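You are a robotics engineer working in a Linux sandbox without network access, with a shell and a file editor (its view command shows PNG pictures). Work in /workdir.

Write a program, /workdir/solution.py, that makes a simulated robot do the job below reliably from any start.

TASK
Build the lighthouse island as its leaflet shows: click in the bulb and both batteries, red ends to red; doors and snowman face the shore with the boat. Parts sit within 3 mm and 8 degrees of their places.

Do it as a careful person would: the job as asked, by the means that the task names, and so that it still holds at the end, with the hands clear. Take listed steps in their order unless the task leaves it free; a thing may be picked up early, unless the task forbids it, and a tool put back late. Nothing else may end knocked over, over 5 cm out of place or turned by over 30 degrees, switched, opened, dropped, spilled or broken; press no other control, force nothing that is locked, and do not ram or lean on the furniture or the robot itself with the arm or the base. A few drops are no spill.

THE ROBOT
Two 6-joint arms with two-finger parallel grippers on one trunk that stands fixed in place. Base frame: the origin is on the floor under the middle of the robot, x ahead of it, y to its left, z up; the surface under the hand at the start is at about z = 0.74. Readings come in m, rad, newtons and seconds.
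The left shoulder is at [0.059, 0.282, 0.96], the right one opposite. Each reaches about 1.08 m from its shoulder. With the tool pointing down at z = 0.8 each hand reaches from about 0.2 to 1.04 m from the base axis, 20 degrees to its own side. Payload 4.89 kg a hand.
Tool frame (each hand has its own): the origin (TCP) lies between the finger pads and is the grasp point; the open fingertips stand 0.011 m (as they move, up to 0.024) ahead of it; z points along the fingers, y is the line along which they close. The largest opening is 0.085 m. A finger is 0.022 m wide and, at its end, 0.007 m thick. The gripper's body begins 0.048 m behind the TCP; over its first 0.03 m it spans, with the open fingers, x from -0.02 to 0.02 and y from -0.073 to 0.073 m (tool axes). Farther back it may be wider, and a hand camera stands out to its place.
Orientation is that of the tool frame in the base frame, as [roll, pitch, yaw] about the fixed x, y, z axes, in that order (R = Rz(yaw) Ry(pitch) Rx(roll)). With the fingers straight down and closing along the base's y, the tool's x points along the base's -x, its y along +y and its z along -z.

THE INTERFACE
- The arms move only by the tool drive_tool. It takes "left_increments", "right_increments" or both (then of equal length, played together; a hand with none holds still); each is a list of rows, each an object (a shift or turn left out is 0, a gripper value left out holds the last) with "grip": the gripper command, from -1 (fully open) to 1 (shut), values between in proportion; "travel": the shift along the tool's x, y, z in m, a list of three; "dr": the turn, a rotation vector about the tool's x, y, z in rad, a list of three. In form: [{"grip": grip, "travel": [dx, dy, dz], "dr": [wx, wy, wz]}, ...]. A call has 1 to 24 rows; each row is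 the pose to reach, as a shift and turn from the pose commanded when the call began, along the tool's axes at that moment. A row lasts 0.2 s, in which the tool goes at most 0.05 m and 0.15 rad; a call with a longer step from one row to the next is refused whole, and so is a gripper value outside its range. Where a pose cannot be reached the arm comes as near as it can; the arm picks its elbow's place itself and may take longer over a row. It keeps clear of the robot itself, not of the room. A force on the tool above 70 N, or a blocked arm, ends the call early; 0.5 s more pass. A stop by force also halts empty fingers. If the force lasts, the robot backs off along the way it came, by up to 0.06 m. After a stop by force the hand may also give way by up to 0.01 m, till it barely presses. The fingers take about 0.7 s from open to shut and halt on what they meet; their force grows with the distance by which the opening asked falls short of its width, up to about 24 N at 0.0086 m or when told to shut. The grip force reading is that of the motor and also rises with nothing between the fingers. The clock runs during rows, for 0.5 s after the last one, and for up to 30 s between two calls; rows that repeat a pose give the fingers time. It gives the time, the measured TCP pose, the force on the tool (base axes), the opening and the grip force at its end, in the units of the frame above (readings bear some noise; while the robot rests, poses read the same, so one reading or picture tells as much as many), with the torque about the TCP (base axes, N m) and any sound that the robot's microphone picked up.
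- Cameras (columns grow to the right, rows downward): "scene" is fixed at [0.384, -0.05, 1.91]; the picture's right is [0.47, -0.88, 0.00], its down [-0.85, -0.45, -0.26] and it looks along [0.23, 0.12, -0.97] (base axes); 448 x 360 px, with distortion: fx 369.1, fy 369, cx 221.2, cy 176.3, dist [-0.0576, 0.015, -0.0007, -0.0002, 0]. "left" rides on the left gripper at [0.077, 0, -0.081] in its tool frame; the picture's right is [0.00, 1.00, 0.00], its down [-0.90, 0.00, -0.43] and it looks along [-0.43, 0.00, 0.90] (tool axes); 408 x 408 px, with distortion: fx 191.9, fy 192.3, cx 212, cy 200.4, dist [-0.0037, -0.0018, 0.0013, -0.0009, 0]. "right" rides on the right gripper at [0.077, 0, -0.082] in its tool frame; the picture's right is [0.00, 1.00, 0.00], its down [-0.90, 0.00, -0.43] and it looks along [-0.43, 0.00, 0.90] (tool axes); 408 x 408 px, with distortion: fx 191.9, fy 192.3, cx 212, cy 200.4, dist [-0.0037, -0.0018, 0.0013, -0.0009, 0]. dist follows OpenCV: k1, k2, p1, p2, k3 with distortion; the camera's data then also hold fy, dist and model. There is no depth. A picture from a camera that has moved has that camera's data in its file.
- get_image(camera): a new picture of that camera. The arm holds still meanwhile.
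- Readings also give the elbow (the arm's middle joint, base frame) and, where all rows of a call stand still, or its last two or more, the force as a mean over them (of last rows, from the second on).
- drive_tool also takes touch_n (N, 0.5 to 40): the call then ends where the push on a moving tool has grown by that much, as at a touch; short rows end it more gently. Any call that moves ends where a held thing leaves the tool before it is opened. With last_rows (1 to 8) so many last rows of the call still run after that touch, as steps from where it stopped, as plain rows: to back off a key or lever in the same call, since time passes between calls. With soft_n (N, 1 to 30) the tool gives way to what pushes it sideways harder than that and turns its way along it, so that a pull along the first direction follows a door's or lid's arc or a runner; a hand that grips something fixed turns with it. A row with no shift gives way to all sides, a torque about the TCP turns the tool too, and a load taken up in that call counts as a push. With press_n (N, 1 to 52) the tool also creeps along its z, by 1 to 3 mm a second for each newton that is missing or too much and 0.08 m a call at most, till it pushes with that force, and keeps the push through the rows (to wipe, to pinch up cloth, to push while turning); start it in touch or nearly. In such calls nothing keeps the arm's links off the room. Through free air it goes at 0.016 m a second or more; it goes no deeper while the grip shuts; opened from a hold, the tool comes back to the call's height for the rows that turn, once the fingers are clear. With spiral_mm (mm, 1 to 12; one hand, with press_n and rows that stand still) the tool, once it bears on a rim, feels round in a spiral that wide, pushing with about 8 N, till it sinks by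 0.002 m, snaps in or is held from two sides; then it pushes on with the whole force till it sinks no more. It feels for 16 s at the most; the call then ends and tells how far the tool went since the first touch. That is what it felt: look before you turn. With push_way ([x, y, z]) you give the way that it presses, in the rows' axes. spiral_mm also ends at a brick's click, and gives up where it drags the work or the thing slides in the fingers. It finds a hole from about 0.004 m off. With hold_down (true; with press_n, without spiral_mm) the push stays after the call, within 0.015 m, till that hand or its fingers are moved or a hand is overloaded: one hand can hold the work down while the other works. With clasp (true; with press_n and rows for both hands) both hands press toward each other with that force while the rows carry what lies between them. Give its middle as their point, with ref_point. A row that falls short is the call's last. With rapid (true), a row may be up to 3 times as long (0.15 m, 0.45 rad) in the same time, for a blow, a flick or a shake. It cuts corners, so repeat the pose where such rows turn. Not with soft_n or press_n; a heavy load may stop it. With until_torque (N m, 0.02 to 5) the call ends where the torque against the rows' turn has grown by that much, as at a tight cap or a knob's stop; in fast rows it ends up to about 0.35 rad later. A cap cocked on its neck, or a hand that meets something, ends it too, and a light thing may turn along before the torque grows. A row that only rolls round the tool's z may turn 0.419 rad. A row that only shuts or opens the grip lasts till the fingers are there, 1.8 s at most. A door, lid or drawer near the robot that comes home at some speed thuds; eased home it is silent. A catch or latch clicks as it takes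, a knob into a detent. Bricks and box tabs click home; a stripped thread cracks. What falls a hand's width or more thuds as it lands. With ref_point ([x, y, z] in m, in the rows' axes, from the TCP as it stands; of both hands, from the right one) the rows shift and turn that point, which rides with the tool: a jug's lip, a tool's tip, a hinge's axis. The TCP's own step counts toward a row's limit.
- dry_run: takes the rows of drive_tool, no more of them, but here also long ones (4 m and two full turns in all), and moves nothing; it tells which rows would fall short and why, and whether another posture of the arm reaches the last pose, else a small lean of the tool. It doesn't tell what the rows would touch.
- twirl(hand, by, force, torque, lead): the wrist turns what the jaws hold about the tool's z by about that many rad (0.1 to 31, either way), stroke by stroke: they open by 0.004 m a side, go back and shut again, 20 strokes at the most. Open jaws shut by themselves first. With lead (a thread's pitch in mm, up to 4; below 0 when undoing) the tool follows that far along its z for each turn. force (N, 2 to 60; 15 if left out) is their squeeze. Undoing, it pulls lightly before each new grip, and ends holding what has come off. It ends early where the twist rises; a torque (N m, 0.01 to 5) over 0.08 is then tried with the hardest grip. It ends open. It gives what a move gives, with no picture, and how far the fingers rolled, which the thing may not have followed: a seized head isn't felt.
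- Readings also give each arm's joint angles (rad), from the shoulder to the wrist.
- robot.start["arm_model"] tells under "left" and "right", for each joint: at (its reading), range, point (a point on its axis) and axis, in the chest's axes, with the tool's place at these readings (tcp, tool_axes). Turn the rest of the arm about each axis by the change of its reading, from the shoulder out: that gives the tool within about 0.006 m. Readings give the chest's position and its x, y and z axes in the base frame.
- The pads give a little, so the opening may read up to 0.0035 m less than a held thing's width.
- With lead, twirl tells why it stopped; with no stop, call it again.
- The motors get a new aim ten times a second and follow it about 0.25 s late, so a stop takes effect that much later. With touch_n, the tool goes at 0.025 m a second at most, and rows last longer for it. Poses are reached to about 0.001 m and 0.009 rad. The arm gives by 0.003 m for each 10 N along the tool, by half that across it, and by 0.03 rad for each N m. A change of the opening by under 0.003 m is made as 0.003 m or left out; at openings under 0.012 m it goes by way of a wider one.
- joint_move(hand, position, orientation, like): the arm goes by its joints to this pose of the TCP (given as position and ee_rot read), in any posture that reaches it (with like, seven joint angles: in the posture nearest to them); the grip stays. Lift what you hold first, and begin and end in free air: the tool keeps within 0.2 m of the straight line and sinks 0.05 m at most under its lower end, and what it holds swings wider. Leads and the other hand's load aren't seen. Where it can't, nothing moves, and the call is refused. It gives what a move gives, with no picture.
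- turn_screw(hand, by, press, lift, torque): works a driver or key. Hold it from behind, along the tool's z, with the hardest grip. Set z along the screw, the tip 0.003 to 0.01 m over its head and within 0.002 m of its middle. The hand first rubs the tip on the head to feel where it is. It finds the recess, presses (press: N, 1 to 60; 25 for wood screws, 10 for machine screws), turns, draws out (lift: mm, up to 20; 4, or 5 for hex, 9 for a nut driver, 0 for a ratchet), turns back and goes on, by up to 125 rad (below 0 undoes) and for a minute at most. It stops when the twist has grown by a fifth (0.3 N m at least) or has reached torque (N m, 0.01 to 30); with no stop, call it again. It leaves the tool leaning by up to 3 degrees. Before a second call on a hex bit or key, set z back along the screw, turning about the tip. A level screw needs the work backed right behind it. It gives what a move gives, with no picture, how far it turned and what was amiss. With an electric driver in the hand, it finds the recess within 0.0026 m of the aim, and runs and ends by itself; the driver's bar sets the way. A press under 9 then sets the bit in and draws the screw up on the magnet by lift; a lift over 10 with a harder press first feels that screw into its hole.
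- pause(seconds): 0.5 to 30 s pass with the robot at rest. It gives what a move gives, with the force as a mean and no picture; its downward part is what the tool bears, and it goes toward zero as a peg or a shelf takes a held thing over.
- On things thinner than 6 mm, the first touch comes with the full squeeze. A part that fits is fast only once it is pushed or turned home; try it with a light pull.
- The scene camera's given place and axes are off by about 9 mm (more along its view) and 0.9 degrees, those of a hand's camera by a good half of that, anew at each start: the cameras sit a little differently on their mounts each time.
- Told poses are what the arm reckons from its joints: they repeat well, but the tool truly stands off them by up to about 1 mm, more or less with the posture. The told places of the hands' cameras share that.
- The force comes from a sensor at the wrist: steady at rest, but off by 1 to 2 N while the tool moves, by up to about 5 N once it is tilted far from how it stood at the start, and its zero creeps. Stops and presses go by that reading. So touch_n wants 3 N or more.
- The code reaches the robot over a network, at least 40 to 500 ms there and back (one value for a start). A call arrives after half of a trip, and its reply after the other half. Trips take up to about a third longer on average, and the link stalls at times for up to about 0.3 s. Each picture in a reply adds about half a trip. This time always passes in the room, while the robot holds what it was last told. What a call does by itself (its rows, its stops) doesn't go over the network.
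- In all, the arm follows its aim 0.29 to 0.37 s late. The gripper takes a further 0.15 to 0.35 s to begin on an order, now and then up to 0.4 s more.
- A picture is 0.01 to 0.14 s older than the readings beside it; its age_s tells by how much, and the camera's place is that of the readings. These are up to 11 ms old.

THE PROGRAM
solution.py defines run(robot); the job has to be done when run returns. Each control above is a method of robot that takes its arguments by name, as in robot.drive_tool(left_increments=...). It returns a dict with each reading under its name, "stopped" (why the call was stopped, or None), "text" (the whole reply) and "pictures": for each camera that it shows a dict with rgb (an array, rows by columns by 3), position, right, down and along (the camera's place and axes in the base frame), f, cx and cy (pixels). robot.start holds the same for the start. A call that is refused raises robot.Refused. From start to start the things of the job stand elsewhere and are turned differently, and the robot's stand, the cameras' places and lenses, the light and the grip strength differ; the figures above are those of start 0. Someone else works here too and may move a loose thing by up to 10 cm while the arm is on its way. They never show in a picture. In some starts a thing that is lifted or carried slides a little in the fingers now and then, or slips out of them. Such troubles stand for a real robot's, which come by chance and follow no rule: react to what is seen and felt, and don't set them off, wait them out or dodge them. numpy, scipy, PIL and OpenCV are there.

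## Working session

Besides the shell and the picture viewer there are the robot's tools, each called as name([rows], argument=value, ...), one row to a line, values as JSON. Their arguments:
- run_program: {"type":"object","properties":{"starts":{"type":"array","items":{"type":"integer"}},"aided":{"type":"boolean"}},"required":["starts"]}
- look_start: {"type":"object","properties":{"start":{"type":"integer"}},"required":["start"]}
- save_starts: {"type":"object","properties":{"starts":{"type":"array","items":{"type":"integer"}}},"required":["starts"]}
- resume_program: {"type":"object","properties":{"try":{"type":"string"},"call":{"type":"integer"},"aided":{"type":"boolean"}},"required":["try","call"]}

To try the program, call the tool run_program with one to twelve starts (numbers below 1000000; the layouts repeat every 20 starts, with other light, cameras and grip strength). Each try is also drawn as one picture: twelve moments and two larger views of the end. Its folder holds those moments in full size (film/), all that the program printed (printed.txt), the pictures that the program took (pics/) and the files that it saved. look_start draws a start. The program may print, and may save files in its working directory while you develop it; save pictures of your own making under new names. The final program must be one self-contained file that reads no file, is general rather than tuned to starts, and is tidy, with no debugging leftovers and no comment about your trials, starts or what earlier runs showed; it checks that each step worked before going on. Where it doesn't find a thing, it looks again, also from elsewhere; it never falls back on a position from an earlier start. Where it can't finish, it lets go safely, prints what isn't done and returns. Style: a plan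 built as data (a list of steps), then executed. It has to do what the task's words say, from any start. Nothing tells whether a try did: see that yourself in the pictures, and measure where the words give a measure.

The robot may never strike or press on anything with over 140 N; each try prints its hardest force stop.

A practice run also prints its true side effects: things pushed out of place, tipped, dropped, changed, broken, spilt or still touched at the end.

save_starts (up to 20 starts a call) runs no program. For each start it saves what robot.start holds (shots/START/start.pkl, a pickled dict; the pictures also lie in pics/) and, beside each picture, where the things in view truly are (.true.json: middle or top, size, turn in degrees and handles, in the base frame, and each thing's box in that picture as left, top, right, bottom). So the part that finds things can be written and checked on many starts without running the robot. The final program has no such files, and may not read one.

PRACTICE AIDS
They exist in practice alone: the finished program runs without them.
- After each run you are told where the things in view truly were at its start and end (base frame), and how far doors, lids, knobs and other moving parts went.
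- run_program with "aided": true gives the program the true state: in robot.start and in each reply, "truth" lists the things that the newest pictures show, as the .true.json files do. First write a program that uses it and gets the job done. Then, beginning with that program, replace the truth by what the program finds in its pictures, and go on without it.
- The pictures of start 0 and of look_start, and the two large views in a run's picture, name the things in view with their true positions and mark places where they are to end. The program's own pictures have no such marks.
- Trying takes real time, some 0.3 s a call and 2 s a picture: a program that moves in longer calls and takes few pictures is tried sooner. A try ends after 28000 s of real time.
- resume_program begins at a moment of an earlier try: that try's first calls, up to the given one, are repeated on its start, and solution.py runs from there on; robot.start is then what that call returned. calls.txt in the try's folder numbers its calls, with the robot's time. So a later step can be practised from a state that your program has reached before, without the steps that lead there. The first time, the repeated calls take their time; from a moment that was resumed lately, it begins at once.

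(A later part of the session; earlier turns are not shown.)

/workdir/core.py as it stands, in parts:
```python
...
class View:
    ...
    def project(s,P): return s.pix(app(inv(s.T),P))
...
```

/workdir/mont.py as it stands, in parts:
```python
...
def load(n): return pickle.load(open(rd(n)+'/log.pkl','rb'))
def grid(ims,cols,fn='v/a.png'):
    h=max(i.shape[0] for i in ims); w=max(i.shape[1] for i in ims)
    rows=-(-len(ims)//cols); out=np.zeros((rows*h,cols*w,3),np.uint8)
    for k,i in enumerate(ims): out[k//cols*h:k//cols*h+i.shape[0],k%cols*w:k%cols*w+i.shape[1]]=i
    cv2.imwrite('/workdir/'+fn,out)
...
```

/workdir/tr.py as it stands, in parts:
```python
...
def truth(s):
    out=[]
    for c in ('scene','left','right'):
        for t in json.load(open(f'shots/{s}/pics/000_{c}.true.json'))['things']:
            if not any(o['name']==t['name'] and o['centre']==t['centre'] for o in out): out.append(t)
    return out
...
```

```bash
cd /workdir; cat src/a_geom.py; cat src/b_parts.py
```

```text
"""Builds the lighthouse island in the order of its leaflet.

The hand cameras are calibrated on the island, the parts are found by matching
their shapes, and each is fetched, measured in the hand, set in by touch and
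checked in a picture. Shapes are given in millimetres, poses in metres.
"""
from collections import namedtuple
from dataclasses import dataclass
from functools import cached_property, lru_cache

import cv2
import numpy as np
from scipy.spatial.transform import Rotation

MM = 1e-3
DEG = np.pi / 180
UP = np.array([0.0, 0.0, 1.0])


# ---------------------------------------------------------------- poses

def unit(v):
    v = np.asarray(v, float)
    return v / np.maximum(np.linalg.norm(v, axis=-1, keepdims=True), 1e-12)


def wrap(angle):
    return (angle + np.pi) % (2 * np.pi) - np.pi


def frame(place=(0, 0, 0), axes=None, yaw=0.0):
    pose = np.eye(4)
    pose[:3, 3] = place
    c, s = np.cos(yaw), np.sin(yaw)
    pose[:3, :3] = [[c, -s, 0], [s, c, 0], [0, 0, 1]] if axes is None else axes
    return pose


def twist(x):
    """The pose for a shift and a rotation vector."""
    return frame(x[:3], cv2.Rodrigues(np.array(x[3:6], float))[0])


def untwist(pose):
    return np.r_[pose[:3, 3], Rotation.from_matrix(pose[:3, :3]).as_rotvec()]


def inverse(pose):
    return frame(-pose[:3, :3].T @ pose[:3, 3], pose[:3, :3].T)


def apply(pose, points):
    return np.asarray(points, float) @ pose[:3, :3].T + pose[:3, 3]


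def shifted(pose, by):
    return frame(pose[:3, 3] + by, pose[:3, :3])


def yaw_of(pose):
    return np.arctan2(-pose[0, 1], pose[1, 1])


def angle_between(a, b):
    return np.arccos(np.clip(unit(a) @ unit(b), -1, 1))


def gap(a, b):
    return np.linalg.norm(a[:3, 3] - b[:3, 3])


# ---------------------------------------------------------------- shapes

def skin(loops, colours):
    """A surface over anticlockwise loops of points, with a colour for each band."""
    n = len(loops[0])
    i = np.arange(n)
    j = (i + 1) % n
    if isinstance(colours, str):
        colours = [colours] * (len(loops) - 1)
    faces = [np.r_[np.c_[i, j, j + n], np.c_[i, j + n, i + n]] + k * n for k in range(len(loops) - 1)]
    return np.concatenate(loops), np.concatenate(faces), np.repeat(colours, 2 * n)


def loft(outlines, colours):
    return skin([np.c_[xy, np.full(len(xy), z)] for xy, z in outlines], colours)


def lathe(profile, colours, n=32, at=(0, 0)):
    a = np.arange(n) * 2 * np.pi / n
    circle = np.c_[np.cos(a), np.sin(a)] * (1 + (np.pi / n) ** 2 / 3)
    return loft([(at + r * circle, z) for r, z in profile], colours)


def disc(r, z0, z1, colour, at=(0, 0), n=16):
    return lathe([(0, z0), (r, z0), (r, z1), (0, z1)], colour, n, at)


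def prism(outline, z0, z1, colour):
    xy = np.array(outline, float)
    a, b = xy[1] - xy[0], xy[2] - xy[1]
    xy = xy if a[0] * b[1] > a[1] * b[0] else xy[::-1]
    middle = np.tile(xy.mean(0), (len(xy), 1))
    return loft([(middle, z0), (xy, z0), (xy, z1), (middle, z1)], colour)


def rectangle(x0, x1, y0, y1):
    return np.array([(x0, y0), (x1, y0), (x1, y1), (x0, y1)], float)


def box(x0, x1, y0, y1, z0, z1, colour):
    return prism(rectangle(x0, x1, y0, y1), z0, z1, colour)


def moved(piece, pose):
    return (apply(pose, piece[0]),) + piece[1:]


Z_TO_X = frame(axes=[[0, 0, 1], [1, 0, 0], [0, 1, 0]])


class Mesh:
    """Coloured triangles, with the edges that show in a picture."""

    def __init__(self, pieces):
        self.points = np.concatenate([p[0] for p in pieces]) * MM
        starts = np.cumsum([0] + [len(p[0]) for p in pieces])
        owner = np.repeat(np.arange(len(pieces)), np.diff(starts))
        _, first, same = np.unique(np.c_[np.round(self.points * 1e6) + 0.0, owner], axis=0,
                                   return_index=True, return_inverse=True)
        faces = first[same.ravel()][np.concatenate([p[1] + s for p, s in zip(pieces, starts)])]
        a, b, c = self.points[faces.T]
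        normals = np.cross(b - a, c - a)
        real = np.linalg.norm(normals, axis=1) > 1e-12
        self.faces, self.normals = faces[real], unit(normals[real])
        self.colours = np.concatenate([p[2] for p in pieces])[real]
        self.layer = owner[self.faces[:, 0]]
        sides = {}
        for k, face in enumerate(self.faces.tolist()):
            for ends in zip(face, face[1:] + face[:1]):
                sides.setdefault((min(ends), max(ends)), []).append(k)
        self.edges = np.array(list(sides))
        self.sides = np.array([(s[0], s[-1]) for s in sides.values()])
        p, q = self.sides.T
        self.sharp = ((self.normals[p] * self.normals[q]).sum(1) < 0.8) | (self.colours[p] != self.colours[q])

    def facing(self, eye):
        return ((eye - self.points[self.faces[:, 0]]) * self.normals).sum(1) > 0


# ---------------------------------------------------------------- the kit

def island_mesh():
    shore = [(sx * x, sy * y) for sx, sy in ((1, -1), (1, 1), (-1, 1), (-1, -1))
             for x, y in ((104.6, 68), (131.8, 40.8))[::-sx * sy]]
    pieces = [prism(shore, 18, 22, "sand"), disc(23.4, 22, 30, "white", (-85, 18), 32),
              box(-13.2, 57.2, 2, 54, 22, 31, "dark")]
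    for y in (13.5, 42.5):
        pieces += [box(48.1, 51, y - 4.7, y + 4.7, 31, 41.6, "red"),
                   box(-7, -4.1, y - 4.7, y + 4.7, 31, 41.6, "white")]
        pieces += [box(13.2, 30.8, y + s * 7.7, y + s * 10.4, 31, 37.8, "dark") for s in (1, -1)]
    pieces += [disc(3.95, 22, 31.7, "sand", at) for at in ((106, 36), (100, -38), (-80, -46))]
    pieces += [box(x - 3.8, x + 3.8, -46 + s * 10.8, -46 + s * 14.2, 22, 29.5, "brown")
               for x in (4, -16) for s in (1, -1)]
    return Mesh(pieces + [box(-32.7, -29.2, -50.6, -41.4, 22, 29.5, "brown")])


def leaflet_mesh():
    return Mesh([moved(prism([(0, 0), (-152, 262), (-155, 260), (-3, 0)], -212, 212, "white"),
                       frame(yaw=-90 * DEG) @ Z_TO_X @ frame(axes=np.diag([-1, 1, -1])))])


def ring_mesh(r, colour):
    return Mesh([lathe([(0, 0), (r, 0), (r - 2.3, 26), (r - 7.7, 26), (r - 7.7, 31.8), (r - 8.9, 33), (0, 33)],
                       colour)])


def battery_mesh():
    body = lathe([(0, -24.7), (6.8, -24.7), (6.8, 10.9), (6.8, 24.5), (0, 24.5)], ["blue", "blue", "red", "red"], 20)
    return Mesh([moved(body, Z_TO_X)])


def cottage_mesh():
    outer, inner = rectangle(-39, 39, -30, 30), rectangle(-36, 36, -27, 27)
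    return Mesh([loft([(inner, 0), (outer, 0), (outer, 37.6), (inner, 37.6), (inner, 0)], "mint")])


def roof_mesh():
    return Mesh([box(-35.3, 35.3, -26.4, 26.4, 0, 7.5, "white"),
                 moved(prism([(-34.2, 7.5), (34.2, 7.5), (0, 26.5)], -43, 43, "red"), Z_TO_X),
                 box(-7.9, 7.9, -7.9, 7.9, 22, 43.3, "white")])


def gallery_mesh():
    return Mesh([lathe([(0, 0), (18, 0), (26.9, 8), (26.9, 12), (20.6, 12), (20.6, 16.6), (17.4, 16.6), (17.4, 12),
                        (0, 12)], "dark"),
                 lathe([(0, 12), (3.4, 12), (3.4, 18.8), (2.4, 19.8), (0, 19.8)], "yellow", 12),
                 lathe([(25.1, 19.7), (26.5, 19.7), (26.5, 21.1), (25.1, 21.1), (25.1, 19.7)], "dark")])


def bulb_mesh():
    return Mesh([lathe([(0, 0), (6.4, 0), (6.4, 11.2), (5.7, 11.21), (7.2, 15.2), (6.1, 21.1), (2, 25.2), (0, 25.2)],
                       ["green"] * 3 + ["yellow"] * 4, 20)])


def pane_mesh():
    return Mesh([lathe([(14.3, 0), (17, 0), (17, 36), (14.3, 36), (14.3, 0)], ["glass", "glass", "rim", "glass"])])


def dome_mesh():
    return Mesh([lathe([(0, 0), (13.3, 0), (13.3, 6.7), (19.9, 6.7), (19.9, 9.7), (14.2, 16), (5.9, 20.5),
                        (5.9, 29.2), (3, 34), (0, 34)], "red")])


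def trunk_mesh():
    return Mesh([lathe([(0, 0), (12, 0), (6.7, 14), (6.1, 63.8), (4, 63.8), (4, 71.6), (3, 72.6), (0, 72.6)],
                       "brown", 20)])


def crown_mesh():
    stations = ((7.5, 2.6, 12.2), (11.9, 5.1, 14.9), (21.2, 5.4, 11.3), (28.7, 0.5, 1.3))
    leaf = skin([np.array([(r, -w, z - 0.6), (r, w, z - 0.6), (r, w, z), (r, -w, z)]) for r, w, z in stations],
                "green")
    stem = lathe([(0, 0), (8.1, 0), (8.1, 10.6), (6.7, 11.6), (6.6, 25.6), (2.8, 28.8), (0, 28.8)], "green", 16)
    return Mesh([moved(leaf, frame(yaw=k * 2 * np.pi / 7)) for k in range(7)] + [stem])


def snowman_mesh():
    return Mesh([lathe([(0, 0), (12, 0), (14, 6.7), (12.1, 14.8), (6.9, 18.9), (9.7, 23.3), (9.5, 27.1), (8.6, 30.4),
                        (5.7, 34.1), (6.8, 36.7), (6.8, 41.1), (6.9, 43.7), (5.9, 43.7), (1.2, 51.5), (1.8, 53),
                        (0, 54.6)], ["sand"] * 10 + ["white", "white", "red", "white", "white"], 20)])


def boat_mesh():
    def deck(k):
        return np.array([(k - 30, k - 11.9), (9.1 - 0.3 * k, k - 13.9), (31.3 - 2 * k, 0),
                         (9.1 - 0.3 * k, 13.9 - k), (k - 30, 11.9 - k)])
    keel = np.array([(-26.3, -8.7), (8.3, -8.7), (20.5, 0), (8.3, 8.7), (-26.3, 8.7)])
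    hull = loft([(0 * keel, 0), (keel, 0), (deck(0.5), 13.9), (deck(0), 15.4), (deck(1.4), 15.4), (0 * keel, 15.4)],
                ["navy", "navy", "white", "white", "navy"])
    return Mesh([hull, box(-3.8, 7.9, -4.9, 4.9, 15.4, 21.5, "green"), box(-21, -7.1, -6.6, 6.6, 15.4, 25.3, "red")])


@dataclass(frozen=True)
class Grip:
    """Fingers across `width` with their ends at `tips`, no corner of them under `floor`."""
    width: float
    tips: tuple
    floor: float
    yaws: tuple = tuple(range(0, 360, 15))
    final: bool = True


@dataclass(frozen=True, eq=False)
class Rest:
    """A way to lie on the table: the part's pose over its spot, and the grips there."""
    grips: tuple
    pose: np.ndarray = None
    turns: int = 0


@dataclass(frozen=True, eq=False)
class Kind:
    """A sort of part. It looks the same after 1 / `symmetry` of a turn, or any turn for 0."""
    name: str
    mesh: Mesh
    colour: str
    symmetry: int
    rests: tuple


def standing(name, mesh, colour, symmetry, *grips):
    return Kind(name, mesh, colour, symmetry, (Rest(grips, np.eye(4), symmetry),))


def ring(name, r, colour):
    return standing(name, ring_mesh(r, colour), colour, 0, Grip(2 * r - 1.8, (0, 0, 8), 3))


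ENDWISE, CROSSWISE = (0, 180), (90, 270)
ISLAND = standing("island", island_mesh(), "sand", 1)
LEAFLET = standing("leaflet", leaflet_mesh(), "white", 1)
BATTERY = Kind("battery", battery_mesh(), "red", 1,
               (Rest((Grip(13.7, (0, 0, 3.5), 1.5, ENDWISE),), frame((0, 0, 6.85 * MM)), 1),))
COTTAGE = standing("cottage", cottage_mesh(), "mint", 2, Grip(60, (0, 0, 20), 10, ENDWISE))
ROOF = standing("roof", roof_mesh(), "red", 2, Grip(15.8, (0, 0, 26), 23.5, ENDWISE),
                Grip(15.8, (0, 0, 28.5), 24, CROSSWISE))
WIDEST = ring("widest ring", 29, "red")
WIDE = ring("wide ring", 26.8, "white")
MEDIUM = ring("medium ring", 24.6, "red")
NARROW = ring("narrow ring", 22.4, "white")
NARROWEST = ring("narrowest ring", 20.2, "red")
GALLERY = standing("gallery", gallery_mesh(), "dark", 0, Grip(53.6, (0, 0, 4), 2))
BULB = Kind("bulb", bulb_mesh(), "yellow", 0,
            (Rest((Grip(14, (8, 0, 2), 1.5, ENDWISE),), frame((-12.6 * MM, 0, 7 * MM)) @ Z_TO_X, 1),))
PANE = standing("pane", pane_mesh(), "glass", 0, Grip(33, (0, 0, 15), 12))
DOME = standing("dome", dome_mesh(), "red", 0, Grip(11.5, (0, 0, 21.5), 18.5))
TRUNK = standing("palm trunk", trunk_mesh(), "brown", 0, Grip(13, (0, 0, 42), 30))
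CROWN = standing("palm crown", crown_mesh(), "green", 7, Grip(14, (0, 0, 17), 16))
SNOWMAN = standing("snowman", snowman_mesh(), "sand", 0, Grip(18.4, (0, 0, 21), 17.5))
BOAT = standing("boat", boat_mesh(), "navy", 1, Grip(25.6, (-4, 0, 9.5), 8.5, ENDWISE),
                Grip(59, (0, 0, 8), 3, CROSSWISE, final=False))


# ---------------------------------------------------------------- the hand

LENS = frame((0.077, 0, -0.0811), Rotation.from_matrix([[0, -0.9033, -0.429], [1, 0, 0],
                                                        [0, -0.429, 0.9033]]).as_matrix())
OPEN = 0.0853


def tip_length(opening):
    """How far the fingertips stand ahead of the TCP; they swing on links."""
    return np.sqrt(0.0575 ** 2 - (opening / 2 - 0.0057) ** 2) - 0.033


@lru_cache(maxsize=None)
def gripper_mesh(opening_mm):
    """The gripper as it hides things from its camera, with a small margin."""
    h, t = opening_mm / 2, tip_length(opening_mm * MM) / MM
    links = ((11.5, [(h - 0.6, t + 0.5), (h - 0.6, t - 38), (h + 8.5, t - 38), (h + 8.5, t + 0.5)]),
             (8, [(h + 7, t - 2), (h + 7, t - 38), (h + 16, t - 38), (h + 14.5, t - 12)]),
             (14, [(h + 1, t - 37), (h + 1, t - 50), (h + 26, t - 58), (h + 32, t - 47), (h + 15, t - 35)]),
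             (19.5, [(h + 1, t - 43), (5, -75), (21, -84), (h + 15, t - 46)]),
             (12, [(h + 17, t - 52), (53, -82), (70, -78), (h + 33, t - 49)]))
    fingers = [moved(prism(np.array(outline) * (s, 1), -half, half, "dark"), Z_TO_X)
               for half, outline in links for s in (1, -1)]
    return Mesh(fingers + [box(-16, 16, -22, 22, -75, -48, "dark"), box(-30, 30, -45, 45, -75, -62, "dark")])
```

```bash
cd /workdir; cat core.py; cat lib.py; cat mont.py; cat tr.py
```

```text
import numpy as np, cv2
from scipy.spatial.transform import Rotation as Rot
MM=1e-3
def unit(v):
    v=np.asarray(v,float); return v/np.maximum(np.linalg.norm(v,axis=-1,keepdims=True),1e-12)
def frame(p=(0,0,0),R=None,yaw=0.):
    T=np.eye(4); T[:3,3]=p
    T[:3,:3]=Rot.from_euler('z',yaw).as_matrix() if R is None else R
    return T
def twist(x): return frame(x[:3],Rot.from_rotvec(x[3:6]).as_matrix())
def inv(T): return frame(-T[:3,:3].T@T[:3,3],T[:3,:3].T)
def app(T,P): return np.asarray(P,float)@T[:3,:3].T+T[:3,3]
class View:
    def __init__(s,pic,mount=np.zeros(6)):
        s.rgb=pic['rgb']; s.f=np.array([pic['f'],pic.get('fy',pic['f'])]); s.c=np.array([pic['cx'],pic['cy']])
        s.dist=np.array(pic.get('dist',np.zeros(5)),float)
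        s.told=frame(pic['position'],Rot.from_matrix(np.array([pic['right'],pic['down'],pic['along']]).T).as_matrix())
        s.T=s.told@twist(mount)
        s.img=s.rgb.astype(np.float32)
    def pix(s,Q):
        z=np.maximum(Q[...,2],1e-3); x=np.clip(Q[...,0]/z,-2,2); y=np.clip(Q[...,1]/z,-2,2)
        k1,k2,p1,p2,k3=s.dist; r=x*x+y*y; g=1+r*(k1+r*(k2+r*k3))
        return np.stack([x*g+2*p1*x*y+p2*(r+2*x*x),y*g+p1*(r+2*y*y)+2*p2*x*y],-1)*s.f+s.c
    def project(s,P): return s.pix(app(inv(s.T),P))
    def rays(s,uv):
        K=np.array([[s.f[0],0,s.c[0]],[0,s.f[1],s.c[1]],[0,0,1]])
        xy=cv2.undistortPoints(np.asarray(uv,float).reshape(-1,1,2),K,s.dist)[:,0]
        return np.c_[xy,np.ones(len(xy))]@s.T[:3,:3].T
    def onz(s,uv,z):
        r=s.rays(uv); return s.T[:3,3]+r*((z-s.T[2,3])/r[:,2:])
def skin(rings,cols):
    """rings: list of (n,3) loops, bottom to top, CCW. cols: colour per band; caps take the end colours"""
    n=len(rings[0]); V=np.concatenate(rings); F=[]; C=[]; i=np.arange(n); j=(i+1)%n
    if isinstance(cols,str): cols=[cols]*(len(rings)-1)
    for k in range(len(rings)-1):
        a,b=k*n,k*n+n
        F+=[np.c_[a+i,a+j,b+j],np.c_[a+i,b+j,b+i]]; C+=[cols[k]]*(2*n)
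    return V,np.concatenate(F),C
def lathe(prof,cols,n=32,at=(0,0)):
    a=np.arange(n)*2*np.pi/n; g=1+(np.pi/n)**2/3
    return skin([np.c_[at[0]+g*r*np.cos(a),at[1]+g*r*np.sin(a),np.full(n,z)] for r,z in prof],cols)
def prism(lo,hi,z0,z1,col):
    lo=np.array(lo,float); hi=np.array(hi,float); n=len(lo)
    L=[np.tile(lo.mean(0),(n,1)),lo,hi,np.tile(hi.mean(0),(n,1))]
    return skin([np.c_[p,np.full(n,z)] for p,z in zip(L,(z0,z0,z1,z1))],col)
def rect(x0,x1,y0,y1): return np.array([[x0,y0],[x1,y0],[x1,y1],[x0,y1]],float)
def box(x0,x1,y0,y1,z0,z1,col): r=rect(min(x0,x1),max(x0,x1),min(y0,y1),max(y0,y1)); return prism(r,r,z0,z1,col)
def peg(x,y,r,z0,z1,col,n=16): return lathe([(0,z0),(r,z0),(r,z1),(0,z1)],col,n,(x,y))
def moved(piece,T): return (app(T,piece[0]),)+tuple(piece[1:])
def verts(pieces): return np.concatenate([p[0] for p in pieces])*MM
class Mesh:
    def __init__(s,pieces,crease=0.6):
        s.V=verts(pieces); off=np.cumsum([0]+[len(p[0]) for p in pieces])
        F=np.concatenate([p[1]+o for p,o in zip(pieces,off)]); col=np.concatenate([p[2] for p in pieces])
        pid=np.concatenate([np.full(len(p[0]),k) for k,p in enumerate(pieces)])
        _,first,back=np.unique(np.c_[np.round(s.V*1e6),pid],axis=0,return_index=True,return_inverse=True)
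        F=first[back.ravel()][F]
        N=np.cross(s.V[F[:,1]]-s.V[F[:,0]],s.V[F[:,2]]-s.V[F[:,0]]); ok=np.linalg.norm(N,axis=1)>1e-12
        s.F,s.N,s.col=F[ok],unit(N[ok]),col[ok]; s.pid=pid
        ed={}
        for k,f in enumerate(s.F.tolist()):
            for a,b in ((f[0],f[1]),(f[1],f[2]),(f[2],f[0])): ed.setdefault((min(a,b),max(a,b)),[]).append(k)
        s.E=np.array(list(ed)); s.EF=np.array([(v[0],v[-1]) for v in ed.values()])
        a,b=s.EF.T
        s.hard=((s.N[a]*s.N[b]).sum(1)<np.cos(crease))|(s.col[a]!=s.col[b])|(a==b)
    def front(s,eye): return ((eye-s.V[s.F[:,0]])*s.N).sum(1)>0
def hidden(Q,tri,slack=0.0006):
    """Q (n,3), tri (m,3,3) in camera axes: which points have a triangle before them"""
    if not len(tri) or not len(Q): return np.zeros(len(Q),bool)
    a,b,c=tri[:,0],tri[:,1],tri[:,2]
    n0,n1,n2=np.cross(a,b),np.cross(b,c),np.cross(c,a); det=(n0*c).sum(1); sg=np.sign(det)[:,None]
    d=unit(Q); e0,e1,e2=d@(n0*sg).T,d@(n1*sg).T,d@(n2*sg).T
    dist=np.linalg.norm(Q,axis=1)[:,None]-slack
    return ((e0>=0)&(e1>=0)&(e2>=0)&((e0+e1+e2)*dist>np.abs(det))).any(1)
def contour(mesh,T,view,spacing=2.5,others=()):
    """returns edge idx, t, sil flag"""
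    M=inv(view.T)@T; Q=app(M,mesh.V); fr=mesh.front(inv(M)[:3,3]); fa,fb=fr[mesh.EF.T]
    sil=fa!=fb
    e=np.flatnonzero((sil|(mesh.hard&(fa|fb)))&(Q[mesh.E,2].min(1)>0.01))
    uv=view.pix(Q); L=np.linalg.norm(uv[mesh.E[e,0]]-uv[mesh.E[e,1]],axis=1)
    k=np.where(L<0.5,0,np.maximum(1,np.round(L/spacing))).astype(int)
    w=np.repeat(L/np.maximum(k,1)/spacing,k)
    t=(np.arange(k.sum())-np.repeat(np.cumsum(k)-k,k)+0.5)/np.repeat(k,k); e=np.repeat(e,k)
    P=Q[mesh.E[e,0]]*(1-t[:,None])+Q[mesh.E[e,1]]*t[:,None]
    u=view.pix(P); h,wd=view.rgb.shape[:2]
    ok=(u>3).all(1)&(u[:,0]<wd-4)&(u[:,1]<h-4)
    e,t,P,w=e[ok],t[ok],P[ok],w[ok]
    ok=~hidden(P,Q[mesh.F[fr]])
    for m,To in others:
        Mo=inv(view.T)@To
        ok[ok]=~hidden(P[ok],app(Mo,m.V)[m.F[m.front(inv(Mo)[:3,3])]])
    e,t,w=e[ok],t[ok],w[ok]
    d=unit(uv[mesh.E[e,1]]-uv[mesh.E[e,0]])
    return e,t,np.c_[d[:,1],-d[:,0]],w,sil[e]
def find_edges(view,u,n,reach):
    s=np.arange(-reach-1,reach+1.01,0.5); tg=np.c_[-n[:,1],n[:,0]]
    prof=0
    for o in (-1,0,1):
        m=((u+o*tg)[:,None]+s[None,:,None]*n[:,None]).astype(np.float32)
        prof=prof+cv2.remap(view.img,m[...,0],m[...,1],cv2.INTER_CUBIC,borderMode=cv2.BORDER_REPLICATE)/3
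    g=np.linalg.norm(prof[:,2:]-prof[:,:-2],axis=2)/np.sqrt(3); s=s[1:-1]
    mid=g[:,1:-1]; peak=(mid>=g[:,:-2])&(mid>g[:,2:])
    sc=np.where(peak,np.sqrt(mid)*np.exp(-0.5*(s[1:-1]/(0.6*reach))**2),0)
    k=sc.argmax(1)+1; i=np.arange(len(u)); a,b,c=g[i,k-1],g[i,k],g[i,k+1]
    off=s[k]+0.25*(a-c)/np.minimum(a-2*b+c,-1e-6)
    st=np.where(sc.max(1)>0,b,0)
    return np.where(st>0,off,0),st
import numpy as np, pickle, time
from scipy.spatial.transform import Rotation as Rot
DOWN=np.diag([-1.,1.,-1.])
CAMP=np.array([0.077,0,-0.081]); CAMA=np.array([-0.4284,0,0.9036])
def Rz(a): return Rot.from_euler('z',a).as_matrix()
def Ry(a): return Rot.from_euler('y',a).as_matrix()
def Rx(a): return Rot.from_euler('x',a).as_matrix()
def down(yaw=0,pitch=0): return Rz(yaw)@Ry(-pitch)@DOWN
class Bot:
    def __init__(s,robot):
        s.r=robot; s.last=robot.start; s.cmd={}; s.log=[]
        for h in ('left','right'): s.cmd[h]=s.pose(h)
    def pose(s,h):
        return np.array(s.last[h+'_position']),Rot.from_euler('xyz',s.last[h+'_ee_rot']).as_matrix()
    def rows(s,h,p,R,grip=None,step=0.045,ang=0.14,hold=0):
        p0,R0=s.cmd[h]
        d=R0.T@(np.array(p)-p0); w=Rot.from_matrix(R0.T@R).as_rotvec()
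        n=max(1,int(np.ceil(max(np.linalg.norm(d)/step,np.linalg.norm(w)/ang))))
        rows=[dict(travel=(d*k/n).tolist(),dr=(w*k/n).tolist()) for k in range(1,n+1)]
        rows+=[dict(rows[-1]) for _ in range(hold)]
        if grip is not None:
            for r in rows: r['grip']=grip
        return rows
    def move(s,h,p,R=None,grip=None,step=0.045,ang=0.14,hold=0,**kw):
        if R is None: R=s.cmd[h][1]
        while True:
            rows=s.rows(h,p,R,grip,step,ang,hold)
            part=rows[:24]
            s.last=s.r.drive_tool(**{h+'_increments':part},**kw)
            p0,R0=s.cmd[h]
            s.cmd[h]=(p0+R0@part[-1]['travel'],R0@Rot.from_rotvec(part[-1]['dr']).as_matrix())
            if s.last['stopped']:
                s.cmd[h]=s.pose(h); print('stopped',s.last['stopped'][:60]); break
            if np.linalg.norm(s.pose(h)[0]-s.cmd[h][0])>0.01:
                print('short',np.round(p,3),np.round(s.pose(h)[0],3)); s.cmd[h]=s.pose(h); break
            if len(rows)<=24: break
        return s.last
    def look(s,h,target,dist,R,**kw):
        p=np.array(target)-R@(CAMA*dist+CAMP)
        return s.move(h,p,R,**kw)
    def pic(s,h,tag=''):
        r=s.r.get_image(camera=h)
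        s.log.append(dict(tag=tag,hand=h,pic=r['pictures'][h],pose=s.pose(h) if h!='scene' else None,truth=r.get('truth'),width=s.last.get(h+'_width'),text=r['text']))
        return r['pictures'][h]
    def save(s,n='log.pkl'): pickle.dump(s.log,open(n,'wb'))
import pickle,cv2,numpy as np,sys,glob
def rd(n): return glob.glob(f'/workdir/runs/{n:03d}_*')[0]
def load(n): return pickle.load(open(rd(n)+'/log.pkl','rb'))
def grid(ims,cols,fn='v/a.png'):
    h=max(i.shape[0] for i in ims); w=max(i.shape[1] for i in ims)
    rows=-(-len(ims)//cols); out=np.zeros((rows*h,cols*w,3),np.uint8)
    for k,i in enumerate(ims): out[k//cols*h:k//cols*h+i.shape[0],k%cols*w:k%cols*w+i.shape[1]]=i
    cv2.imwrite('/workdir/'+fn,out)
def crop(l,half=100,s=2,c=(212,200),gain=1.5,rot=True,lab=None):
    a=l['pic']['rgb'][:,:,::-1] if isinstance(l,dict) else l[:,:,::-1]
    a=cv2.getRectSubPix(np.ascontiguousarray(a),(2*half,2*half),(int(c[0])-.5,int(c[1])-.5))
    a=cv2.resize(a,None,fx=s,fy=s,interpolation=cv2.INTER_LANCZOS4)
    a=np.clip(255*(a/255.)**(1/gain),0,255).astype(np.uint8)
    if rot: a=cv2.rotate(a,cv2.ROTATE_180)
    if lab is not None: cv2.putText(a,str(lab),(3,14),0,0.5,(0,255,255),1)
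    return a
import json,glob,pickle,numpy as np
def truth(s):
    out=[]
    for c in ('scene','left','right'):
        for t in json.load(open(f'shots/{s}/pics/000_{c}.true.json'))['things']:
            if not any(o['name']==t['name'] and o['centre']==t['centre'] for o in out): out.append(t)
    return out
if __name__=='__main__':
    import collections
    D=collections.defaultdict(list)
    for s in range(20):
        T=truth(s)
        d=pickle.load(open(f'shots/{s}/start.pkl','rb'))
        b=[t for t in T if t['name']=='island base'][0]
        print(s,len(T),b['centre'],b['yaw'],b['foot_top_z'],d['left_position'],d['right_position'],d['chest position'],np.round(d['pictures']['scene']['position'],2), d['pictures']['left']['f'])
        for t in T: D[t['name']].append(t)
    for n,l in D.items():
        c=np.array([t['centre'] for t in l])
        print(n,len(l),c.min(0),c.max(0),set(tuple(t['size']) for t in l),set(t['tilt'] for t in l), set(k for t in l for k in t)-{'name','centre','size','yaw','tilt','foot_top_z','box'})
```

```bash
cd /workdir; cat meas.py; cat m4.py; cat solution.py; ls runs/009_start0 runs/009_start0/film | head -40; python -c "
from tr import *
import json
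for t in truth(0): print(t)
"
```

```text
# offline: parametric bundle adjustment on edges
from core import *
from mont import *
import re
def fingers(w,m=2):
    h=w*500; tip=11+np.sqrt(57.5**2-(h-5.7)**2)-44; P=[]
    for s in (1,-1):
        P.append(box(-11-m,11+m,s*(h-m),s*(h+8+m),tip-38,tip+m,'d'))
        P.append(box(-11-m,11+m,s*h,s*(h+20+m),tip-50,tip-18,'d'))
        P.append(box(-20-m,20+m,s*(h*0.6),s*(h+35),-70,tip-36,'d'))
    P.append(box(-35,35,-45,45,-100,-48,'d'))
    return Mesh(P)
CAM=frame([0.077,0,-0.0811],Rot.from_euler('xyz',[0.4433,0,np.pi/2]).as_matrix())
CAM[:3,:3]=np.array([[0,1,0],[-0.9033,0,-0.429],[-0.429,0,0.9033]]).T
def adjust(P,free,items,reaches=(6,4,3,2,1.5,1.5),prior={},verbose=True,minst=3):
    """P: dict of scalars. items: list of (view, model(P)->pieces, pose(P)->T, mount(P)->T(4x4), width, others)"""
    for reach in reaches:
        obs=[]; meshes={}
        for v,model,pose,mount,w,oth in items:
            if model not in meshes: meshes[model]=Mesh(model(P))
            m=meshes[model]; v.T=v.told@mount(P); T=pose(P)
            e,t,n,wt,sil=contour(m,T,v,others=([(fingers(w),v.told@inv(CAM))] if w is not None else [])+list(oth))
            X=m.V[m.E[e,0]]*(1-t[:,None])+m.V[m.E[e,1]]*t[:,None]; u=v.project(app(T,X))
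            off,st=find_edges(v,u,n,reach)
            obs.append((m.E[e],t,n,u+off[:,None]*n,wt*np.clip((st-minst)/10,0,1),m.pid[m.E[e,0]]))
        def res(P):
            Vs={mo:verts(mo(P)) for mo in meshes}; out=[]
            for (v,model,pose,mount,w,oth),(E,t,n,u,wt,_) in zip(items,obs):
                V=Vs[model]; X=V[E[:,0]]*(1-t[:,None])+V[E[:,1]]*t[:,None]
                out.append(((v.pix(app(inv(v.told@mount(P))@pose(P),X))-u)*n).sum(1))
            return np.concatenate(out)
        W=np.concatenate([o[4] for o in obs]); r=res(P)
        J=np.array([(res({**P,k:P[k]+0.01})-r)/0.01 for k in free]).T; dx=np.zeros(len(free))
        lam=np.array([prior.get(k,0.3) for k in free])
        for _ in range(6):
            w=W/(1+((r+J@dx)/(0.25*reach))**2)**2
            H=J.T@(J*w[:,None])+np.diag(lam); dx=-np.linalg.solve(H,J.T@(w*r))
        for k,d in zip(free,dx): P[k]+=d
        rr=r+J@dx
    for v,model,pose,mount,w_,oth in items: v.T=v.told@mount(P)
    if verbose: print('rms %.3f n %d'%(np.sqrt((w*rr**2).sum()/w.sum()),(w>0.2).sum()))
    return P,obs
def overlay(v,mesh,T,s=4,half=None,gain=1.5,others=(),rot=True,draw=True):
    e,t,n,w,sil=contour(mesh,T,v,spacing=1.5,others=others); u=v.project(app(T,mesh.V[mesh.E[e,0]]*(1-t[:,None])+mesh.V[mesh.E[e,1]]*t[:,None]))
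    U=v.project(app(T,mesh.V)); c=np.round((U.min(0)+U.max(0))/2).astype(int)
    if half is None: half=int((U.max(0)-U.min(0)).max()/2+6); s=s/(2*half)
    a=cv2.getRectSubPix(np.ascontiguousarray(v.rgb[:,:,::-1]),(2*half+1,2*half+1),(float(c[0]),float(c[1])))
    a=cv2.resize(a,None,fx=s,fy=s,interpolation=cv2.INTER_LANCZOS4); a=np.clip(255*(a/255.)**(1/gain),0,255).astype(np.uint8)
    if draw:
      for p in (u-c+half+0.5)*s-0.5: cv2.circle(a,tuple(np.round(p*16).astype(int).tolist()),10,(0,255,255),-1,cv2.LINE_AA,4)
    return cv2.rotate(a,cv2.ROTATE_180) if rot else a
def mountf(h): return lambda P: twist(np.array([P[h+k] for k in ('x','y','z','a','b','c')])*[MM,MM,MM,.01,.01,.01])
def posef(o): return lambda P: frame([P[o+'x']*MM,P[o+'y']*MM,(740+P.get(o+'z',0))*MM],yaw=np.radians(P[o+'w']))
def show(P,keys): print(', '.join(f'{k}={P[k]:.2f}' for k in keys))
from m_parts import *
P=pickle.load(open('P_base.pkl','rb')); L=load(4)
def board(P):
    c,s=np.cos(np.radians(P['ang'])),np.sin(np.radians(P['ang']))
    T=frame([0,0,P['z0']],np.array([[c,0,s],[0,1,0],[-s,0,c]]))
    return [moved(box(0,1,-P['w'],P['w'],0,P['h'],'white'),T)]
P.update(ang=30,w=212,h=305,z0=0,Ox=930,Oy=70,Ow=0)
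items=[(View(l['pic']),board,posef('O'),mountf('L'),0.0853,()) for l in L[:15]]
k=['ang','w','h','z0','Ox','Oy','Ow']
adjust(P,k,items,(14,12,10,8,6,4,3,2,2)); show(P,k)
m=Mesh(board(P)); grid([overlay(items[i][0],m,posef('O')(P),1,half=330) for i in (0,6,11)],3)
import sys; sys.path.insert(0,'/workdir')
from lib import *
def tip(w): return (11+np.sqrt(57.5**2-(w/2-5.7)**2)-44)*1e-3
import warnings; warnings.simplefilter('ignore')
def run(robot):
    b=Bot(robot); out=open('o.txt','w')
    def jm(h,p,R):
        b.last=robot.joint_move(hand=h,position=list(map(float,p)),orientation=Rot.from_matrix(R).as_euler('xyz').tolist()); b.cmd[h]=b.pose(h)
    sets=dict(left=[('r1',581.3,403.9,0,57,8),('r5',849.4,213.6,0,40,8),('gal',762.6,363.9,0,54,5),('dome',841.9,401.2,0,12,21),('pane',927.3,317.5,0,34,16)],
      right=[('cot',639.9,-185.1,-18.7,60,20),('roof',745.2,-168.5,82.8,16,27),('trunk',784.1,-371.7,0,13,45),('snow',852.6,-225.1,-38,20,21),('boat',866.9,-118.1,84.1,24,7),('crown',659.8,-299.5,0,13,17),('bulb',886.1,-39.8,-14.1,14,2),('bat',838.6,27.6,76.3,14,3)])
    for h,o,s in (('left','right',1),('right','left',-1)):
        C=np.array([0.5,0.03*s,1.0]); a=np.array([0,s,0.]); d=np.array([0,0,-1.])
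        z=a; x=-d; Rv=np.array([x,np.cross(z,x),z]).T
        cam=C-0.08*a-0.012*d
        b.move(h,[0.65,0.35*s,1.0]); b.move(o,[0.5,-0.25*s,1.05])
        jm(o,cam-Rv@CAMP-0.05*a,Rv); b.move(o,cam-Rv@CAMP,Rv)
        for n,x,y,yaw,w,zt in sets[h]:
            p=np.array([x*1e-3,y*1e-3,0.74+zt*1e-3+tip(w)]); R=down(np.radians(yaw)); g=1-min(85,w+18)/42.8
            b.move(h,[p[0],p[1],0.87],R,grip=g); b.move(h,p,step=0.02,hold=1); b.pic(h,n+'_pre')
            b.move(h,p,grip=1); print(n,b.last[h+'_width'],b.last[h+'_finger_force'],b.last[h+'_ft_force'],file=out)
            b.move(h,[p[0],p[1],0.9],step=0.03); b.pic(h,n+'_own')
            Rs=down(-s*np.pi/2); L=zt*1e-3+tip(w)-0.012
            def pose(ang): Rr=Rx(-s*np.radians(ang))@Rs; return C-Rr[:,2]*L,Rr
            b.move(h,pose(0)[0]+0.1*a,Rs)
            for ang in (5,50,85):
                b.move(h,*pose(ang),hold=2); b.pic(o,f'{n}_{ang}'); b.log[-1]['held']=b.pose(h)
            b.move(h,pose(0)[0]+0.1*a,Rs); print('  ',b.last[h+'_width'],file=out)
            b.move(h,[p[0],p[1],0.87],R); b.move(h,p+[0,0,.001],step=0.02); b.move(h,p+[0,0,.001],grip=g); b.move(h,[p[0],p[1],0.87])
        b.move(h,[0.6,0.35*s,1.0],down(),grip=-1)
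        b.move(o,cam-Rv@CAMP-0.1*a,Rv); jm(o,[0.55,-0.3*s,1.05],down())
        b.save()
    out.close()
runs/009_start0:
calls.txt
film
film.png
log.pkl
o.txt
pics
printed.txt
solution.py

runs/009_start0/film:
00_0s.png
01_25s.png
02_51s.png
03_68s.png
04_91s.png
05_117s.png
06_146s.png
07_186s.png
08_233s.png
09_275s.png
10_343s.png
11_410s.png
{'name': 'island base', 'centre': [0.647, 0.071, 0.761], 'size': [0.28, 0.15, 0.042], 'yaw': 45.0, 'tilt': 0, 'foot_top_z': [0.74, 0.782], 'box': [189, 141, 256, 230]}
{'name': 'widest tower ring', 'centre': [0.582, 0.404, 0.756], 'size': [0.058, 0.057, 0.033], 'yaw': 0.0, 'tilt': 0, 'foot_top_z': [0.74, 0.773], 'box': [112, 148, 131, 166]}
{'name': 'wide tower ring', 'centre': [0.955, 0.421, 0.756], 'size': [0.054, 0.052, 0.033], 'yaw': -16.0, 'tilt': 0, 'foot_top_z': [0.74, 0.773], 'box': [165, 55, 180, 72]}
{'name': 'medium tower ring', 'centre': [0.667, 0.463, 0.756], 'size': [0.049, 0.048, 0.033], 'yaw': -157.0, 'tilt': 0, 'foot_top_z': [0.74, 0.773], 'box': [114, 119, 128, 134]}
{'name': 'narrow tower ring', 'centre': [0.507, 0.321, 0.756], 'size': [0.045, 0.043, 0.033], 'yaw': -52.0, 'tilt': 0, 'foot_top_z': [0.74, 0.773], 'box': [125, 180, 140, 195]}
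{'name': 'narrowest tower ring', 'centre': [0.85, 0.214, 0.756], 'size': [0.04, 0.039, 0.033], 'yaw': 121.0, 'tilt': 0, 'foot_top_z': [0.74, 0.773], 'box': [206, 105, 217, 120]}
{'name': 'lighthouse gallery', 'centre': [0.763, 0.364, 0.75], 'size': [0.054, 0.054, 0.021], 'yaw': 132.0, 'tilt': 0, 'foot_top_z': [0.74, 0.761], 'box': [152, 107, 168, 123]}
{'name': 'lantern pane', 'centre': [0.928, 0.318, 0.758], 'size': [0.034, 0.034, 0.036], 'yaw': -45.0, 'tilt': 0, 'foot_top_z': [0.74, 0.776], 'box': [190, 74, 200, 87]}
{'name': 'lantern dome', 'centre': [0.843, 0.402, 0.757], 'size': [0.04, 0.04, 0.034], 'yaw': 102.0, 'tilt': 0, 'foot_top_z': [0.74, 0.774], 'box': [155, 86, 167, 98]}
{'name': 'keeper cottage', 'centre': [0.64, -0.185, 0.759], 'size': [0.078, 0.06, 0.038], 'yaw': 161.0, 'tilt': 0, 'foot_top_z': [0.74, 0.778], 'box': [279, 205, 313, 238]}
{'name': 'cottage roof', 'centre': [0.745, -0.168, 0.762], 'size': [0.086, 0.068, 0.044], 'yaw': -97.0, 'tilt': 0, 'foot_top_z': [0.74, 0.784], 'box': [291, 175, 313, 201]}
{'name': 'palm trunk', 'centre': [0.919, -0.242, 0.776], 'size': [0.022, 0.022, 0.073], 'yaw': 135.0, 'tilt': 0, 'foot_top_z': [0.74, 0.813], 'box': [341, 146, 353, 157]}
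{'name': 'palm crown', 'centre': [0.659, -0.3, 0.754], 'size': [0.053, 0.055, 0.029], 'yaw': -154.0, 'tilt': 0, 'foot_top_z': [0.74, 0.769]}
{'name': 'palm trunk', 'centre': [0.784, -0.371, 0.776], 'size': [0.022, 0.022, 0.073], 'yaw': 171.0, 'tilt': 0, 'foot_top_z': [0.74, 0.813], 'box': [365, 202, 377, 212]}
{'name': 'palm crown', 'centre': [0.717, -0.404, 0.754], 'size': [0.053, 0.055, 0.029], 'yaw': 94.0, 'tilt': 0, 'foot_top_z': [0.74, 0.769]}
{'name': 'little rowboat', 'centre': [0.867, -0.117, 0.753], 'size': [0.059, 0.026, 0.026], 'yaw': 84.0, 'tilt': 0, 'foot_top_z': [0.74, 0.766], 'box': [297, 145, 314, 157]}
```

View /workdir/start0/pics/000_scene.png

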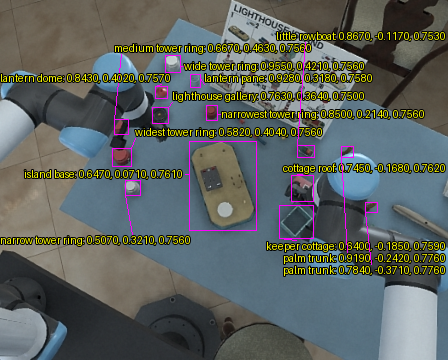

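```bash
cd /workdir; python -c "
from mont import *
L=load(4); print(len(L),[l['tag'] for l in L])
L5=load(5); print(len(L5),[l['tag'] for l in L5])
L7=load(7); print(len(L7),[l['tag'] for l in L7])
L9=load(9); print(len(L9),[l['tag'] for l in L9])
ims=[cv2.rotate(l['pic']['rgb'][:,:,::-1],cv2.ROTATE_180) for l in [L[0],L[6],L[11],L5[0],L7[0],L7[10]]]
grid(ims,3)
print(L[0]['pic'].keys())
"; cat runs/004_start0/solution.py
```

```text
18 ['leaf0.21_0.24', 'leaf0.21_0.155', 'leaf0.21_0.07', 'leaf0.21_-0.015', 'leaf0.21_-0.1', 'leaf0.13_-0.1', 'leaf0.13_-0.015', 'leaf0.13_0.07', 'leaf0.13_0.155', 'leaf0.13_0.24', 'leaf0.05_0.24', 'leaf0.05_0.155', 'leaf0.05_0.07', 'leaf0.05_-0.015', 'leaf0.05_-0.1', 'base', 'base', 'base']
65 ['base', 'base', 'base', 'base', 'base', 'base', 'feat0', 'feat0', 'feat0', 'feat0', 'feat0', 'feat1', 'feat1', 'feat1', 'feat1', 'feat1', 'feat2', 'feat2', 'feat2', 'feat2', 'feat2', 'feat3', 'feat3', 'feat3', 'feat3', 'feat3', 'r1', 'r1', 'r1', 'r4', 'r4', 'r4', 'r3', 'r3', 'r3', 'gal', 'gal', 'gal', 'dome', 'dome', 'dome', 'pane', 'pane', 'r2', 'r2', 'r5', 'r5', 'bat1', 'bat1', 'bat2', 'bat2', 'cot', 'cot', 'crown', 'crown', 'roof', 'roof', 'trunk', 'trunk', 'snow', 'snow', 'boat', 'boat', 'bulb', 'bulb']
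49 ['base', 'base', 'base', 'base', 'base', 'base', 'base', 'cot', 'cot', 'cot', 'cot', 'cot', 'cot', 'roof', 'roof', 'roof', 'roof', 'roof', 'roof', 'crown', 'crown', 'crown', 'crown', 'crown', 'crown', 'trunk', 'trunk', 'trunk', 'trunk', 'trunk', 'trunk', 'snow', 'snow', 'snow', 'snow', 'snow', 'snow', 'boat', 'boat', 'boat', 'boat', 'bulb', 'bulb', 'bulb', 'bulb', 'bat', 'bat', 'bat', 'bat']
65 ['r1_pre', 'r1_own', 'r1_5', 'r1_50', 'r1_85', 'r5_pre', 'r5_own', 'r5_5', 'r5_50', 'r5_85', 'gal_pre', 'gal_own', 'gal_5', 'gal_50', 'gal_85', 'dome_pre', 'dome_own', 'dome_5', 'dome_50', 'dome_85', 'pane_pre', 'pane_own', 'pane_5', 'pane_50', 'pane_85', 'cot_pre', 'cot_own', 'cot_5', 'cot_50', 'cot_85', 'roof_pre', 'roof_own', 'roof_5', 'roof_50', 'roof_85', 'trunk_pre', 'trunk_own', 'trunk_5', 'trunk_50', 'trunk_85', 'snow_pre', 'snow_own', 'snow_5', 'snow_50', 'snow_85', 'boat_pre', 'boat_own', 'boat_5', 'boat_50', 'boat_85', 'crown_pre', 'crown_own', 'crown_5', 'crown_50', 'crown_85', 'bulb_pre', 'bulb_own', 'bulb_5', 'bulb_50', 'bulb_85', 'bat_pre', 'bat_own', 'bat_5', 'bat_50', 'bat_85']
dict_keys(['position', 'right', 'down', 'along', 'f', 'cx', 'cy', 'fy', 'dist', 'model', 'age_s', 'rgb'])
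import sys; sys.path.insert(0,'/workdir')
from lib import *
def run(robot):
    b=Bot(robot)
    b.move('right',[0.55,-0.45,1.05])
    R=down(0,np.radians(34.6))
    up=np.array([0.5,0,0.866])
    for v in (0.21,0.13,0.05):
        for y in ((0.24,0.155,0.07,-0.015,-0.10) if v!=0.13 else (-0.10,-0.015,0.07,0.155,0.24)):
            b.look('left',np.array([0.93,y,0.745])+up*v,0.16,R,hold=1)
            b.pic('left',f'leaf{v}_{y}')
    b.move('left',[0.7,0.07,0.95],R)
    for yaw in (0,1.2,-1.2):
      for t,d in (([0.647,0.071,0.76],0.24),):
        b.look('left',t,d,down(yaw,np.radians(-25)),hold=1); b.pic('left','base')
    b.save()
```

View /workdir/v/a.png

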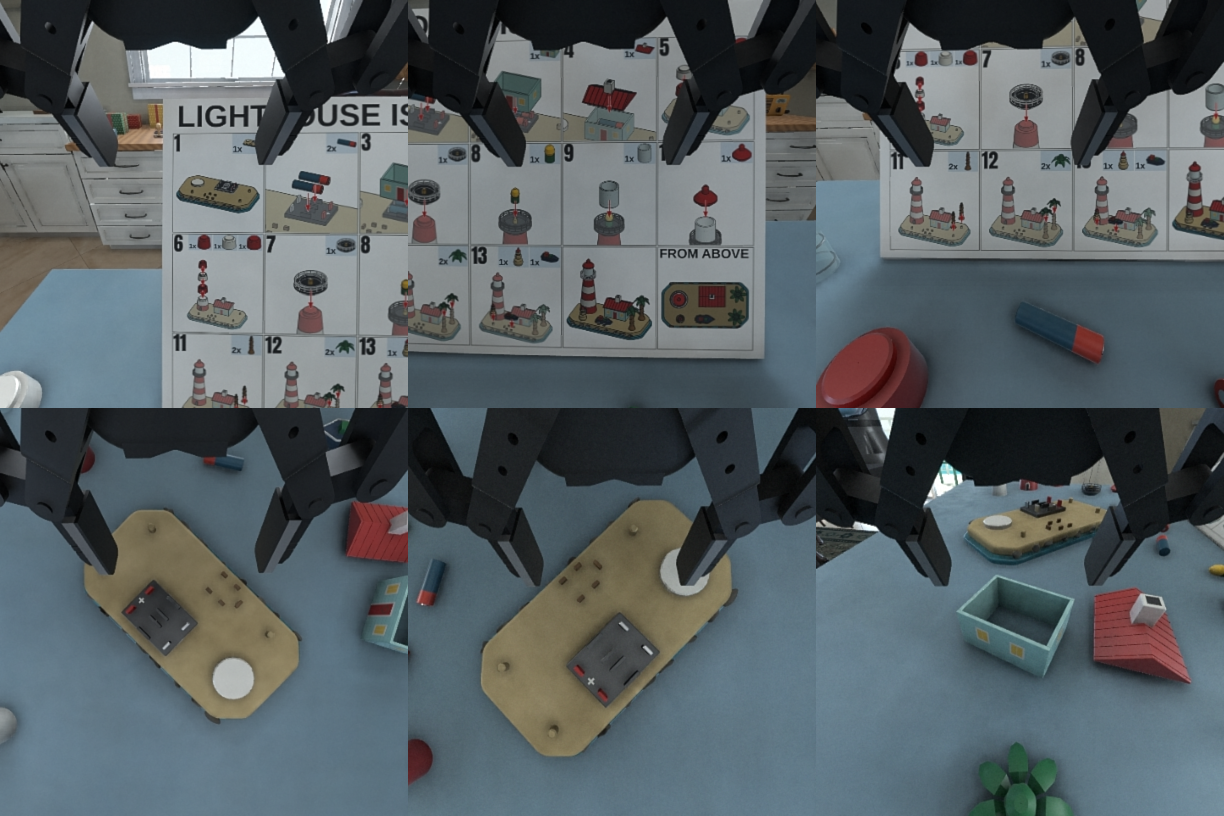

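```bash
cd /workdir; cat > rect.py <<'E'
from core import *; from mont import *; from tr import truth
ims=[]
for s in range(20):
    d=pickle.load(open(f'shots/{s}/start.pkl','rb')); v=View(d['pictures']['scene'])
    xs=np.arange(1.3,0.2,-0.0045); ys=np.arange(0.65,-0.75,-0.0045)
    X,Y=np.meshgrid(xs,ys,indexing='ij'); u=v.project(np.stack([X,Y,X*0+0.74],-1).reshape(-1,3)).reshape(X.shape+(2,)).astype(np.float32)
    a=cv2.remap(np.ascontiguousarray(v.rgb[:,:,::-1]),u[...,0],u[...,1],cv2.INTER_CUBIC)
    for x in (0.8,0.9,1.0): r=int((1.3-x)/0.0045); a[r,::6]=(0,255,255)
    a[::6,int(0.65/0.0045)]=(0,255,255)
    cv2.putText(a,str(s),(3,14),0,0.5,(0,255,255),1); ims.append(a)
grid(ims,5)
E
python rect.py
```

```text
(no output)
```

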